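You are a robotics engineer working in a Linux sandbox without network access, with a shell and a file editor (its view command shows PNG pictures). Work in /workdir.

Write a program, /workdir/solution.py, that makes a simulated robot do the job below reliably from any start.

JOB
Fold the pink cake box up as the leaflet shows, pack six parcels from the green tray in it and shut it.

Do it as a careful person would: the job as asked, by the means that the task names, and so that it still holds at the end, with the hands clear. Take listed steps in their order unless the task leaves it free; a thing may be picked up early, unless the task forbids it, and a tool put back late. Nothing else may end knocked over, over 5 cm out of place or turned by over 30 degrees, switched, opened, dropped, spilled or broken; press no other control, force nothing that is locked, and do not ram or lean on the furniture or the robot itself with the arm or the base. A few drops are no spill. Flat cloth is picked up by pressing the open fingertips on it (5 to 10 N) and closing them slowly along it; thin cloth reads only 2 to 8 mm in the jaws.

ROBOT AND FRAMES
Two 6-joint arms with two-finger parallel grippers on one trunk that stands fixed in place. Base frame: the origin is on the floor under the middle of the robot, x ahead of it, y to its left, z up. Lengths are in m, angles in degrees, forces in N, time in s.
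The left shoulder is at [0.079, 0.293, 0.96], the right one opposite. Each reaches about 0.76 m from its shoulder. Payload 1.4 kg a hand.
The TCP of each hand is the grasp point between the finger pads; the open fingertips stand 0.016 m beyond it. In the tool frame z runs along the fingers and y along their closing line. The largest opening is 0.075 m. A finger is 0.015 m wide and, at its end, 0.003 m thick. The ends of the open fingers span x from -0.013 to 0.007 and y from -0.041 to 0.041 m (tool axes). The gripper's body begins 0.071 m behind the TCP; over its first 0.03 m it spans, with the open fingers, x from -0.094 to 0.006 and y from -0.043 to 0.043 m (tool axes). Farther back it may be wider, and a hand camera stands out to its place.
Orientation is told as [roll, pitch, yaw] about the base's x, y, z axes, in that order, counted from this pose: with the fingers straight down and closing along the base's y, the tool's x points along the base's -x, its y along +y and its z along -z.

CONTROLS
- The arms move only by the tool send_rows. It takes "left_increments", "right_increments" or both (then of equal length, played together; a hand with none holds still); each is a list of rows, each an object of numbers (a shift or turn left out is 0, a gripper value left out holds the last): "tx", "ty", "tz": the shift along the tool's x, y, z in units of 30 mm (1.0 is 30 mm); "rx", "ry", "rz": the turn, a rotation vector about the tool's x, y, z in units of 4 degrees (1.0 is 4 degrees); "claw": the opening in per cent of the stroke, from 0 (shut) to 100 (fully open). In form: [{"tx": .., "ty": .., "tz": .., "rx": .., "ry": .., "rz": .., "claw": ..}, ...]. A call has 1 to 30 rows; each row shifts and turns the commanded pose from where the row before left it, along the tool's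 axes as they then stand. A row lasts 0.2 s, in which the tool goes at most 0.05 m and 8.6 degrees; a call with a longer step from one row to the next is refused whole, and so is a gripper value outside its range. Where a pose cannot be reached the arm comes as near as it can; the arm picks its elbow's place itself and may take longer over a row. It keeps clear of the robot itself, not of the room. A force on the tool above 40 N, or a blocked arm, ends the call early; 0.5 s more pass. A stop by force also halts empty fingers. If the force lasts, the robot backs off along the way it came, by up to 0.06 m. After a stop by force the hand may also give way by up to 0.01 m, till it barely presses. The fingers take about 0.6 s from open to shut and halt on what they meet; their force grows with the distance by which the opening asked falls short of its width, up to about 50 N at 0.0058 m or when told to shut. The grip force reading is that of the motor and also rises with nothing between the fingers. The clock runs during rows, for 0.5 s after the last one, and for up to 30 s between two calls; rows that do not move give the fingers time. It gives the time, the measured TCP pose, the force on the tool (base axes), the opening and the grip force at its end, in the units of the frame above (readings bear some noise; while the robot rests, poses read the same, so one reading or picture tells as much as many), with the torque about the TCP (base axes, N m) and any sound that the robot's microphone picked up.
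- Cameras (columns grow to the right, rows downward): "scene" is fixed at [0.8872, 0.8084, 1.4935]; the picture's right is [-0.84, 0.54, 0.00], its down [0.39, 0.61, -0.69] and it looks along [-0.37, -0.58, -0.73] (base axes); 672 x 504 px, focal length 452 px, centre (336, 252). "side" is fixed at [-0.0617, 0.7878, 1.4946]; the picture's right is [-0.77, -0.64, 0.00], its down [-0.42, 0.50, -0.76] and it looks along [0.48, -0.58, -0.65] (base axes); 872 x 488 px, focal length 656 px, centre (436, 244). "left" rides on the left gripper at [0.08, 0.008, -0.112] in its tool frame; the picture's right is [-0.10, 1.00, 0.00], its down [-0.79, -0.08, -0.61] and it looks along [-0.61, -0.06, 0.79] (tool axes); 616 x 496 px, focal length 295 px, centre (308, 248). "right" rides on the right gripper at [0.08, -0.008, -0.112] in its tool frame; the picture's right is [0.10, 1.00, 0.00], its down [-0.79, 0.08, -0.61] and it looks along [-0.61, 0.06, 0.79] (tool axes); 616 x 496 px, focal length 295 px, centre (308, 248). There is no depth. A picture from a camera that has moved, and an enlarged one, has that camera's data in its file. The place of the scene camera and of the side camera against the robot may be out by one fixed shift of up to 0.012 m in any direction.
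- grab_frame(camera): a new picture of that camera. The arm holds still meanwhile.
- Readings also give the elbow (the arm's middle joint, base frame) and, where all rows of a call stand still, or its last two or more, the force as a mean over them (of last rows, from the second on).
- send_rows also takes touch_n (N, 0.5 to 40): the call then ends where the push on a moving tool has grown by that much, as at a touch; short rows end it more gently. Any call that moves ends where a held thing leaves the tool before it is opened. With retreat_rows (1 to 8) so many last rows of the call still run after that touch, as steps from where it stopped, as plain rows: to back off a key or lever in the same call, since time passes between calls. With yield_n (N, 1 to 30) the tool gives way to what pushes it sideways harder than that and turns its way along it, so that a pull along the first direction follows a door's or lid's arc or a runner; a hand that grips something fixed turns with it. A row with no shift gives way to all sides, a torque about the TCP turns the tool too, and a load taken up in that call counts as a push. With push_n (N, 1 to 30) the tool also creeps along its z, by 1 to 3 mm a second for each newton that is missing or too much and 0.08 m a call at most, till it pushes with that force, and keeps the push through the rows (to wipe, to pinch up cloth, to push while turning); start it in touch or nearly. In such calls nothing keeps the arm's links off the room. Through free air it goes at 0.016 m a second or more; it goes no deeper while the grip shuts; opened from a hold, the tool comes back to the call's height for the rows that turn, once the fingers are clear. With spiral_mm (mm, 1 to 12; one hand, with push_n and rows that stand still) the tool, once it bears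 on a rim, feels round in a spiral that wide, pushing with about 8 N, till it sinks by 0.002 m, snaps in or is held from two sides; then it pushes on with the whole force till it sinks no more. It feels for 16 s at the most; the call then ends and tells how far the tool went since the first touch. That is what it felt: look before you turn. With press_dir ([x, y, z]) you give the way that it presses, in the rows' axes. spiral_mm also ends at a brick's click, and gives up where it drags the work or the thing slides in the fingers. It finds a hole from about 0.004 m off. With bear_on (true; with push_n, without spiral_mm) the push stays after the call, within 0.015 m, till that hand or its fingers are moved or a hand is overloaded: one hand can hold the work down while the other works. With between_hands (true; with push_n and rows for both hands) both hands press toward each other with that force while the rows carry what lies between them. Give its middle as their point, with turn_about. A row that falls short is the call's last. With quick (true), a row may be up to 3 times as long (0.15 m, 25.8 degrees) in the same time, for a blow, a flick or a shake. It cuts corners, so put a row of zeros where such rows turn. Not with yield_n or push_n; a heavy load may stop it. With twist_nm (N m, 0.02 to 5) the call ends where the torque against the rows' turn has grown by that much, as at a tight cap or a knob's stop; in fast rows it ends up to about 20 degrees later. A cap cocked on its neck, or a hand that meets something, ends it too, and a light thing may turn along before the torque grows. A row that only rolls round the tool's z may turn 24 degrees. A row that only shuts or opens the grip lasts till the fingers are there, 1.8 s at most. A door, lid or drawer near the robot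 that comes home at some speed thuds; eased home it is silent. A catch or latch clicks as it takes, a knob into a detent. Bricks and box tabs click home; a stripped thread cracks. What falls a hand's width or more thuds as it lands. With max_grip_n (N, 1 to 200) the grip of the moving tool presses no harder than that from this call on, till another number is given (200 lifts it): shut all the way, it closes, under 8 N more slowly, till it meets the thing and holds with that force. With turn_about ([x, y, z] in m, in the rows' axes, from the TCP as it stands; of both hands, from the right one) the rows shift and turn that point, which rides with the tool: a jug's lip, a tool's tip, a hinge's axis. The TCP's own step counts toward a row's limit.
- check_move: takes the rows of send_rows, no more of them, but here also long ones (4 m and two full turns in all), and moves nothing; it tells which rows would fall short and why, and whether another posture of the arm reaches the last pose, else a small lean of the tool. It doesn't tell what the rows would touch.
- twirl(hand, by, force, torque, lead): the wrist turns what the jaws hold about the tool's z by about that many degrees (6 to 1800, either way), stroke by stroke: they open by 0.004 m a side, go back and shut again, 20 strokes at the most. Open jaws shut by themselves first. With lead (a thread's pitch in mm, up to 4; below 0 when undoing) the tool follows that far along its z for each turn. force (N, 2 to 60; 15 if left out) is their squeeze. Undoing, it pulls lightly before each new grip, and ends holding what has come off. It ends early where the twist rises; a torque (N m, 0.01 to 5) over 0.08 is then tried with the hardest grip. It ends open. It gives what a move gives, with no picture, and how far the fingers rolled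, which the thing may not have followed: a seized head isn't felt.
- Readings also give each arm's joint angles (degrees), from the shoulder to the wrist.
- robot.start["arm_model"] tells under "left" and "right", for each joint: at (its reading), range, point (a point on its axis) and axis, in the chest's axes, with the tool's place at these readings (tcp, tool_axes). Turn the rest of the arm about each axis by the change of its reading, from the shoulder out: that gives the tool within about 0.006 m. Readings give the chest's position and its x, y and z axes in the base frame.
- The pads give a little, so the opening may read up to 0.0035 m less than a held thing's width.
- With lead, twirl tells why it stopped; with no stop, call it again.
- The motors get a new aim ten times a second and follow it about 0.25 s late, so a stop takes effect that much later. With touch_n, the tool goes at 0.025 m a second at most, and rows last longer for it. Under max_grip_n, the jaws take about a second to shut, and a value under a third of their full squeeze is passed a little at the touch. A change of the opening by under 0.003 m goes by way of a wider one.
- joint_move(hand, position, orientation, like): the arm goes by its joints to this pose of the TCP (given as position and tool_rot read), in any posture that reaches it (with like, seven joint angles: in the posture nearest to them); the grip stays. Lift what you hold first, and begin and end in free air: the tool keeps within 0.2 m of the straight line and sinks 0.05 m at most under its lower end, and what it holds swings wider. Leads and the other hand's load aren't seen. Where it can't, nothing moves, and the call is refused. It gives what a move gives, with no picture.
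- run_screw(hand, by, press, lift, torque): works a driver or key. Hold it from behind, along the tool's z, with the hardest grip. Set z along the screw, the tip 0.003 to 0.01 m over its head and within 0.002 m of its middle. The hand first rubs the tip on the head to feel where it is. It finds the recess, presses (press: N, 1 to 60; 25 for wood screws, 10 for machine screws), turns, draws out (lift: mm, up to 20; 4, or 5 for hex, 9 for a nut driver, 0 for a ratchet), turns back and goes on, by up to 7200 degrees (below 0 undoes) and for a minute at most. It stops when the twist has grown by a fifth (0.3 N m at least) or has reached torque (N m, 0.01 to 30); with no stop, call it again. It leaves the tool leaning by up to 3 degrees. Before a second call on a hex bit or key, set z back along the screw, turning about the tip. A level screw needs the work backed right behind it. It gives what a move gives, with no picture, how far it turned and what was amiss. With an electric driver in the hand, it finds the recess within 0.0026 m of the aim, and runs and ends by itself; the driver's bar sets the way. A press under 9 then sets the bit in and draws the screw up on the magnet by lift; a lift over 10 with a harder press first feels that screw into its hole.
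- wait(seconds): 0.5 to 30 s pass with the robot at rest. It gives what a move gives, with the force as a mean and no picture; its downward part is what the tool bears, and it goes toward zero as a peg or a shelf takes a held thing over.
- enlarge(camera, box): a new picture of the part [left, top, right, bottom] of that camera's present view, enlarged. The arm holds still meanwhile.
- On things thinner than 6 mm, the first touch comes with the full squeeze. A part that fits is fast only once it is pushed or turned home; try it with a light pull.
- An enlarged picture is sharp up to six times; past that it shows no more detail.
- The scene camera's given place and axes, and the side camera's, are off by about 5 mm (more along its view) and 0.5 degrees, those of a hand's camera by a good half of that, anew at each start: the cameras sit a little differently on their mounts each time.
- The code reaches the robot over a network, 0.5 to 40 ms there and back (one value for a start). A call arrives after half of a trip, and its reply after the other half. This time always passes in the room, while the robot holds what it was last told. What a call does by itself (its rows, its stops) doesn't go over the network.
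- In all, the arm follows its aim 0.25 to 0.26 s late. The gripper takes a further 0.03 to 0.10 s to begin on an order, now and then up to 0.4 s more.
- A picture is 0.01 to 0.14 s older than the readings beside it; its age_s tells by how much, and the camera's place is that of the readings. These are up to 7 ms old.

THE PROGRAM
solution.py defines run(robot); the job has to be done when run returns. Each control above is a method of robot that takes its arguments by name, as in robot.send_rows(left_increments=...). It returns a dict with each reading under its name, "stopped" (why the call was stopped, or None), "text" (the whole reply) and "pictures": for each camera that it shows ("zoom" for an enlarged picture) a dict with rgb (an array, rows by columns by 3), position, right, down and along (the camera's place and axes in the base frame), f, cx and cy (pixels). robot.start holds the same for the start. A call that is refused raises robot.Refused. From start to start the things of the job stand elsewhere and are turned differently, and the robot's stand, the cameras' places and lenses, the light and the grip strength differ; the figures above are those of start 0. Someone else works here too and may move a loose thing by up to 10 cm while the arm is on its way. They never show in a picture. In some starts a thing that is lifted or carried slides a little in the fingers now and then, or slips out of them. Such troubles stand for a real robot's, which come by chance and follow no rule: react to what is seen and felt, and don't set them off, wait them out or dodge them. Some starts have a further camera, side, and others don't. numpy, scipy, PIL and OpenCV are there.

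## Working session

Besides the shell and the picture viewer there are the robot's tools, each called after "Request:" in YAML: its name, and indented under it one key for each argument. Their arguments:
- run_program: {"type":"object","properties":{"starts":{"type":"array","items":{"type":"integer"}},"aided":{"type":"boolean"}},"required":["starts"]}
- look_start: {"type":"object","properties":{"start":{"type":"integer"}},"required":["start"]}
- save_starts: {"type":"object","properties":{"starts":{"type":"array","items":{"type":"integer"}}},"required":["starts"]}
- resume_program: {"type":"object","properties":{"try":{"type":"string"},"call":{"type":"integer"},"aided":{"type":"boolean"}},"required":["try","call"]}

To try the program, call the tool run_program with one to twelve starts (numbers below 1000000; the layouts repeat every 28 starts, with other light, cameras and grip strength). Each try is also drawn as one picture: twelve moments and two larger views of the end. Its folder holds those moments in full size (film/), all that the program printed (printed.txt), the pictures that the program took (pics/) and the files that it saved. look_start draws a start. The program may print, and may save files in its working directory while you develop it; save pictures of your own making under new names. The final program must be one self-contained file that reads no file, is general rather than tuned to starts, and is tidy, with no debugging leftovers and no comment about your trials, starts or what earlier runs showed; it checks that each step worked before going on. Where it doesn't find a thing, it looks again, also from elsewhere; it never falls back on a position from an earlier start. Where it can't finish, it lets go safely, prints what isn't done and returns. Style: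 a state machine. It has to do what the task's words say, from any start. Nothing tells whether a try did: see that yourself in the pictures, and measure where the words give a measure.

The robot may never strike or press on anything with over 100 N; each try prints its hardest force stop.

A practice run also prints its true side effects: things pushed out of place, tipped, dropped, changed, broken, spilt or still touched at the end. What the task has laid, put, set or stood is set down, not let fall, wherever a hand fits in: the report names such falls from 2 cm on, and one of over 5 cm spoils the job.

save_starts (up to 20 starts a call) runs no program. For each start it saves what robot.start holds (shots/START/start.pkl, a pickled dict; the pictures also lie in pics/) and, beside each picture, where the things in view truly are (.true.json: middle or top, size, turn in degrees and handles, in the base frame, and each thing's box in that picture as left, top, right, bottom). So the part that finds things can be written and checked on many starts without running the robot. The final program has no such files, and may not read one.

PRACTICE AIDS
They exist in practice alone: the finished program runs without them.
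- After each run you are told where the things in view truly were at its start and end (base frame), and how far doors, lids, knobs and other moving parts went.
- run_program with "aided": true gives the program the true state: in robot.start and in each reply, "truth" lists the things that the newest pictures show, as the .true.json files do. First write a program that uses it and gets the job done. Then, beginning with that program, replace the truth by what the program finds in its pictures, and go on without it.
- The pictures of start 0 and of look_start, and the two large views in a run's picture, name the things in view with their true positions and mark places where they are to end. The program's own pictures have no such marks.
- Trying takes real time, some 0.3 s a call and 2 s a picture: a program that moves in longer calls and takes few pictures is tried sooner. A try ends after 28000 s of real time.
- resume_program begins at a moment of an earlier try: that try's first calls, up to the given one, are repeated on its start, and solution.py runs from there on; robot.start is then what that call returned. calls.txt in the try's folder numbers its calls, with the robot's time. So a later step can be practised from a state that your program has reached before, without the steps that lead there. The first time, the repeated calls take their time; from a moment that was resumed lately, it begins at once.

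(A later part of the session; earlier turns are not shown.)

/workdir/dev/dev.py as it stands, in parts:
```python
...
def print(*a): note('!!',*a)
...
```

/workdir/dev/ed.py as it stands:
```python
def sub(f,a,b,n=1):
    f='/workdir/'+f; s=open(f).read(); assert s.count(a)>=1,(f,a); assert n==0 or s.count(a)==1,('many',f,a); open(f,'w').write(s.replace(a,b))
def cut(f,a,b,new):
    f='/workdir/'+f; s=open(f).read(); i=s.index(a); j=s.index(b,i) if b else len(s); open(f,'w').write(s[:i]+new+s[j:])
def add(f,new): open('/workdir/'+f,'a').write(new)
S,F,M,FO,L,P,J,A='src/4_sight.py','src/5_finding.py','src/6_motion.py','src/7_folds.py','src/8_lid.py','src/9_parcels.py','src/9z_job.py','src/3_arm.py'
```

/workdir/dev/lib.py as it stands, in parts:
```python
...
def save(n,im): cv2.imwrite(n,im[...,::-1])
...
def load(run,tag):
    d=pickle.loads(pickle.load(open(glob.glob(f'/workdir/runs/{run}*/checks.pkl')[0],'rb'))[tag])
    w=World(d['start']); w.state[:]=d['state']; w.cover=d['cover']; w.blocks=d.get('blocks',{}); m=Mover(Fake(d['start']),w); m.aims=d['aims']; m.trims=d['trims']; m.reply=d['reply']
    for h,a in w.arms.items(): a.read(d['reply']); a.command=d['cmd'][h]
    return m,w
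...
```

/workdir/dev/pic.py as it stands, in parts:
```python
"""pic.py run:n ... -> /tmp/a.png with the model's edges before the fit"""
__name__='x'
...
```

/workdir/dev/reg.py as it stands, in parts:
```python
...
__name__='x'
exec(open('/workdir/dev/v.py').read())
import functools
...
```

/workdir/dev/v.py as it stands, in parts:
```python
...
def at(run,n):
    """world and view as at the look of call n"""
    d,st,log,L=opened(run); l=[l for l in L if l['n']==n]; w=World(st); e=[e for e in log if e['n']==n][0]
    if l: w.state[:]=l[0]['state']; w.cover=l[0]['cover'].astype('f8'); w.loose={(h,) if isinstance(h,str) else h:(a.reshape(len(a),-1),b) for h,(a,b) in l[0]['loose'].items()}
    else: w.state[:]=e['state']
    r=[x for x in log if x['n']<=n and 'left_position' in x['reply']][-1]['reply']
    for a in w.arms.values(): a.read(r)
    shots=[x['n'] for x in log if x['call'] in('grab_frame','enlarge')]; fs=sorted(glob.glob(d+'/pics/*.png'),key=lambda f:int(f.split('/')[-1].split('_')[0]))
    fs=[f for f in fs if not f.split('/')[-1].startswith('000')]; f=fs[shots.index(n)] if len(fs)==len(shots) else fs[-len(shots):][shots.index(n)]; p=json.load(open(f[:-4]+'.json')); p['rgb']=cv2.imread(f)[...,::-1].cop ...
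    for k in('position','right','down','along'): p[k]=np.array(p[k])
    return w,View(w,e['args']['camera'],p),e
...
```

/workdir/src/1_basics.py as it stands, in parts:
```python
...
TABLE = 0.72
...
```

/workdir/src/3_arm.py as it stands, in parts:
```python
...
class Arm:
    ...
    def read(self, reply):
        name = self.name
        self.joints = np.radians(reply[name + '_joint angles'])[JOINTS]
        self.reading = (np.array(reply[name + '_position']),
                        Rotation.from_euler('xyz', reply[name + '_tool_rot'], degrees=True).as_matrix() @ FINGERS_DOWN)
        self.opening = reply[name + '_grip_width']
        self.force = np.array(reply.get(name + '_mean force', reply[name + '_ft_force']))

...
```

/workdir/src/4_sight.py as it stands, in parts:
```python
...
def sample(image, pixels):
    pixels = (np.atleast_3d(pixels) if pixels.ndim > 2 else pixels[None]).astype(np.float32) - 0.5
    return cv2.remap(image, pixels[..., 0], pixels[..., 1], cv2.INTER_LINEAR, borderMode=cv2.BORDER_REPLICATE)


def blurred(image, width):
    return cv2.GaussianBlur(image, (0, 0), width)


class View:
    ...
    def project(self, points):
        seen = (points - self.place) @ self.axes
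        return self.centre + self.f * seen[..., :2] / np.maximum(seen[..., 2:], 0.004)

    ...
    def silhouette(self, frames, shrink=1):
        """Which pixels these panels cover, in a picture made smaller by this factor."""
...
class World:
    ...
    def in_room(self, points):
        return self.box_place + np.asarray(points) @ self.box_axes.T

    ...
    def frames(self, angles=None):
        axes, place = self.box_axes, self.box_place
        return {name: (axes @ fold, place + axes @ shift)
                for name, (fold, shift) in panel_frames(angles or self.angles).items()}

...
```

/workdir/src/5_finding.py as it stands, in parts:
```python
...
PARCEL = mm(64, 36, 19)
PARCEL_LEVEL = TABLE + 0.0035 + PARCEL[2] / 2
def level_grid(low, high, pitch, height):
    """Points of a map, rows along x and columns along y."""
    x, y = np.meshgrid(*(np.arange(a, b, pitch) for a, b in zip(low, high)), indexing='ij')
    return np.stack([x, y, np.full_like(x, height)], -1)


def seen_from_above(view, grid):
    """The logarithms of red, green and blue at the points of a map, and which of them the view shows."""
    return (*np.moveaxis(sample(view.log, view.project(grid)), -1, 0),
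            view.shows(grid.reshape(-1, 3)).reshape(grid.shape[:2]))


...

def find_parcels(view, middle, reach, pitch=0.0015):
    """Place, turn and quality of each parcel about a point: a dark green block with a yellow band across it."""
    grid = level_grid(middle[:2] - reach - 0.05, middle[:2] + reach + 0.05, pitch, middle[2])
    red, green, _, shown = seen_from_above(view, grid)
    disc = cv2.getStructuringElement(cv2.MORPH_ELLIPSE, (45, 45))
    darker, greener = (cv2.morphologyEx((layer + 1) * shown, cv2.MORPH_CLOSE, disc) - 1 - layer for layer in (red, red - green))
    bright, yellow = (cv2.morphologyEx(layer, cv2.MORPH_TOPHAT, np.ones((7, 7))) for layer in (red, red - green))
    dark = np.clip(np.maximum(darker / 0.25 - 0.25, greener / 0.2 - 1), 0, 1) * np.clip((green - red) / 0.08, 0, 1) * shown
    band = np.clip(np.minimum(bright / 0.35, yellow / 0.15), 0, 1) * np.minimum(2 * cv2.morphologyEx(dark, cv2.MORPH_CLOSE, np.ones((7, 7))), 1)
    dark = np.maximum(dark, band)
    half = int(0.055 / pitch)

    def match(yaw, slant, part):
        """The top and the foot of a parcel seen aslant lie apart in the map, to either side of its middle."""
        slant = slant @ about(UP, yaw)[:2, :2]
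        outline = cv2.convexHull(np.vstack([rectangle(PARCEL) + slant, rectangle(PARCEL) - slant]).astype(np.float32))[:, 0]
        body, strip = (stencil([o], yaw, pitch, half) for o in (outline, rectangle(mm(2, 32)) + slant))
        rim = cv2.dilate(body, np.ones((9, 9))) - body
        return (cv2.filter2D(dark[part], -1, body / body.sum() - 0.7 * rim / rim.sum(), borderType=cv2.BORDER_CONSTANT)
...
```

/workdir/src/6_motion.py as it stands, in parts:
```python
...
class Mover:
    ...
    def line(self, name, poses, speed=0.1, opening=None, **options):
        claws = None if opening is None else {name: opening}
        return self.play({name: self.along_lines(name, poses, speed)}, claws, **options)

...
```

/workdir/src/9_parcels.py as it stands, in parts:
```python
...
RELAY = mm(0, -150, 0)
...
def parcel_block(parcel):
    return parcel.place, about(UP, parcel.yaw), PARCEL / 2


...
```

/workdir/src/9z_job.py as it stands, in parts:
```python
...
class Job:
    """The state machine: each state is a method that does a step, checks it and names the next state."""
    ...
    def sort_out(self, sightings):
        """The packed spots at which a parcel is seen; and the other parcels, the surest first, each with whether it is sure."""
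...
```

```bash
cd /workdir; cat > /tmp/ed2.py <<'EOF'
exec(open('/workdir/dev/ed.py').read())
# ---- finding
sub(F,'''def find_parcels(view, middle, reach, pitch=0.0015):
    """Place, turn and quality of each parcel about a point: a dark green block with a yellow band across it."""
    grid = level_grid(middle[:2] - reach - 0.05, middle[:2] + reach + 0.05, pitch, middle[2])
    red, green, _, shown = seen_from_above(view, grid)
    disc =''','''def parcel_colours(red, green, shown):
    """How much each point looks like a parcel, which is dark green, and like the yellow band across it."""
    disc =''')
sub(F,'''    dark = np.maximum(dark, band)
    half =''','''    return np.maximum(dark, band), band


def find_parcels(view, middle, reach, pitch=0.0015):
    """Place, turn and quality of each parcel that lies flat about a point."""
    grid = level_grid(middle[:2] - reach - 0.05, middle[:2] + reach + 0.05, pitch, middle[2])
    red, green, _, shown = seen_from_above(view, grid)
    dark, band = parcel_colours(red, green, shown)
    half =''')
add(F,'''

def stray_colours(view, known):
    """A picture of half the size: 1 for a parcel that is not a known one, -1 where there is none, and 0 where one may be hidden."""
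    red, green, _ = np.moveaxis(cv2.resize(view.log, None, fx=0.5, fy=0.5, interpolation=cv2.INTER_AREA), -1, 0)
    shown = (~view.hidden[::2, ::2]).astype(np.uint8)
    dark = cv2.morphologyEx(parcel_colours(red, green, shown)[0], cv2.MORPH_CLOSE, np.ones((3, 3)))
    walls = view.silhouette({name: frame for name, frame in view.world.frames().items() if name != 'floor'}, 2)
    for place, axes, half in known:
        corners = view.project(place + (np.array(list(product((-1, 1), repeat=3))) * (half + 0.004)) @ axes.T)
        cv2.fillConvexPoly(shown, cv2.convexHull(np.clip(corners / 2, -999, 999).astype(np.int32)), 0)
    shown[[0, -1]] = shown[:, [0, -1]] = 0
    return (np.maximum(2 * dark - 1, 0.65 * walls - 1) * shown).astype(np.float32)


def find_stray(views, known, places, count=400):
    """Place, axes and quality of the parcel, lying any way near one of these places, that best explains the pictures."""
    maps, chance = [stray_colours(view, known) for view in views], np.random.default_rng(0)
    faces = np.array([np.roll(point, k) for k in range(3) for point in product((-1, 1), *[(-0.75, -0.25, 0.25, 0.75)] * 2)])
    areas = np.trunc(faces) * PARCEL.prod() / PARCEL

    def match(places, axes):
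        """What share of its outline such a parcel has in each picture, less the share at which none is to be seen."""
        points, total = places[:, None] + faces * PARCEL / 2 @ np.swapaxes(axes, 1, 2), 0
        for view, colours in zip(views, maps):
            facing = np.abs(np.einsum('ni,nij->nj', view.place - places, axes) @ areas.T)
            total += (sample(colours, view.project(points) / 2) * facing).sum(1) / facing.sum(1)
        return total

    rough = sum(sample(blurred(colours, 3), view.project(places) / 2) for view, colours in zip(views, maps))
    places, turns = np.repeat([places[np.unravel_index(rough.argmax(), rough.shape)]], count, 0), Rotation.random(count, chance)
    for spread in np.geomspace(1, 0.08, 24):
        places = places + chance.normal(0, 0.008 * spread, (count, 3))
        turns = Rotation.from_rotvec(chance.normal(0, 0.35 * spread, (count, 3))) * turns
        axes = turns.as_matrix()
        places[:, 2] = np.maximum(places[:, 2], TABLE - 0.002 + np.abs(axes[:, 2]) @ PARCEL / 2)
        scores = match(places, axes)
        best = np.argsort(-scores)[:count // 5].repeat(5)
        places, turns = places[best], turns[best]
    return places[0], turns[0].as_matrix(), scores.max()
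''')
EOF
python3 /tmp/ed2.py; cat > /tmp/e4.py <<'EOF'
__name__='x'
exec(open('/workdir/dev/v.py').read())
import functools
opened=functools.lru_cache(2)(opened)
ims=[]
for r in sys.argv[1:]:
    d,st,log,L=opened(r); C=pickle.load(open(d+'/checks.pkl','rb'))
    cs=[(n,pickle.loads(c)) for n,c in C.items()]
    for (n0,c0),(n1,c1) in zip(cs,cs[1:]):
        if c0['job']['state']!='count': continue
        S=[e for e in log if n0<e['n']<=n1 and e['call']=='grab_frame']
        if len(S)<8: continue
        V=[at(r,e['n']) for e in S]; w=V[-1][0]; TT={tuple(t['centre']):t for e in S for t in e['reply'].get('truth',[]) if t['name']=='parcel'}
        j=Job.__new__(Job); vars(j).update(c0['job']); j.world=w
        sight=[]
        places=[j.tray[0],(2*j.tray[0]+w.in_room(RELAY))/3,w.in_room(RELAY/2),w.box_place]; re=[.15,.2,.15,.08]
        if j.packed: places.insert(0,places.pop()); re.insert(0,re.pop())
        for (ww,v,e),p,x in zip(V,places*2,re*2): sight+=find_parcels(v,np.r_[p[:2],PARCEL_LEVEL],x+.06)
        seen,others=j.sort_out(sight)
        known=[parcel_block(p) for p in [*map(j.spot,seen),*(p for p,s in others if s)]]
        ends=np.array([j.tray[0],w.box_place])[:,:2]; t0=time.time()
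        P=np.vstack([level_grid(ends.min(0)-.16,ends.max(0)+.16,.006,TABLE+z) for z in(.012,.03)])
        p,A,q=find_stray([v for _,v,_ in V],known,P)
        print(r,n0,'known',len(known),'unsure',sum(not s for _,s in others),(p*1e3).round(),'z of axes',A[2].round(2),'long',A[:,0].round(2),'q %.2f'%q,'%.1fs'%(time.time()-t0),[(t['centre'],t['tilt']) for t in TT.values() if t['tilt']>10])
        if len(ims)<16*(1+sys.argv.index(r)-1)//2+8:
          for _,v,_ in V:
            im=v.rgb.copy(); c=np.array(list(product((-1,1),repeat=3))); u=v.project(p+c*PARCEL/2@A.T)
            for a in range(8):
                for b in range(a):
                    if np.abs(c[a]-c[b]).sum()==2: cv2.line(im,tuple(u[a].astype(int)),tuple(u[b].astype(int)),(255,0,0),1)
            m=cv2.resize(((stray_colours(v,known)+1)*127).astype('u1'),im.shape[1::-1]); 
            u=np.clip(v.project(p).astype(int),-200,700)+300; crop=lambda im:np.pad(im,((300,300),(300,300),(0,0)))[u[1]-50:u[1]+50,u[0]-50:u[0]+50]
            ims.append(cv2.resize(np.vstack([crop(im),crop(np.dstack([m]*3))]),(180,360)))
save('/tmp/a.png',grid(ims,8))
EOF
time timeout 500 python3 /tmp/e4.py 075_start97 075_start101
```

```text
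075_start97 582 known 5 unsure 1 [426. 107. 755.] z of axes [-0.89  0.18 -0.43] long [-0.32 -0.33 -0.89] q 2.77 0.4s [([0.425, 0.102, 0.756], 60)]
075_start97 620 known 5 unsure 1 [426. 108. 755.] z of axes [0.9  0.13 0.42] long [0.27 0.35 0.9 ] q 2.79 0.4s [([0.425, 0.102, 0.756], 60)]
075_start97 657 known 5 unsure 1 [426. 108. 756.] z of axes [0.9  0.09 0.43] long [0.22 0.38 0.9 ] q 2.80 0.4s [([0.425, 0.102, 0.756], 60)]
075_start97 694 known 5 unsure 1 [427. 107. 755.] z of axes [-0.88 -0.2   0.44] long [-0.34 -0.34 -0.88] q 2.73 0.4s [([0.425, 0.102, 0.756], 60)]
075_start97 731 known 5 unsure 1 [426. 107. 755.] z of axes [-0.9   0.09 -0.43] long [-0.23 -0.38 -0.9 ] q 2.78 0.4s [([0.425, 0.102, 0.756], 60)]
075_start97 768 known 5 unsure 1 [424. 109. 757.] z of axes [0.89 0.14 0.43] long [0.27 0.37 0.89] q 2.72 0.4s [([0.425, 0.102, 0.756], 60)]
075_start101 724 known 6 unsure 0 [440. -78. 739.] z of axes [0.03 0.91 0.41] long [-0.95  0.31  0.03] q -0.78 0.4s [([0.369, 0.105, 0.752], 59)]
075_start101 866 known 6 unsure 0 [ 238. -139.  752.] z of axes [ 0.92 -0.04 -0.38] long [0.34 0.18 0.92] q 2.10 0.4s [([0.369, 0.105, 0.752], 59)]
real	0m39.350s
user	0m44.226s
sys	0m0.195s
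```

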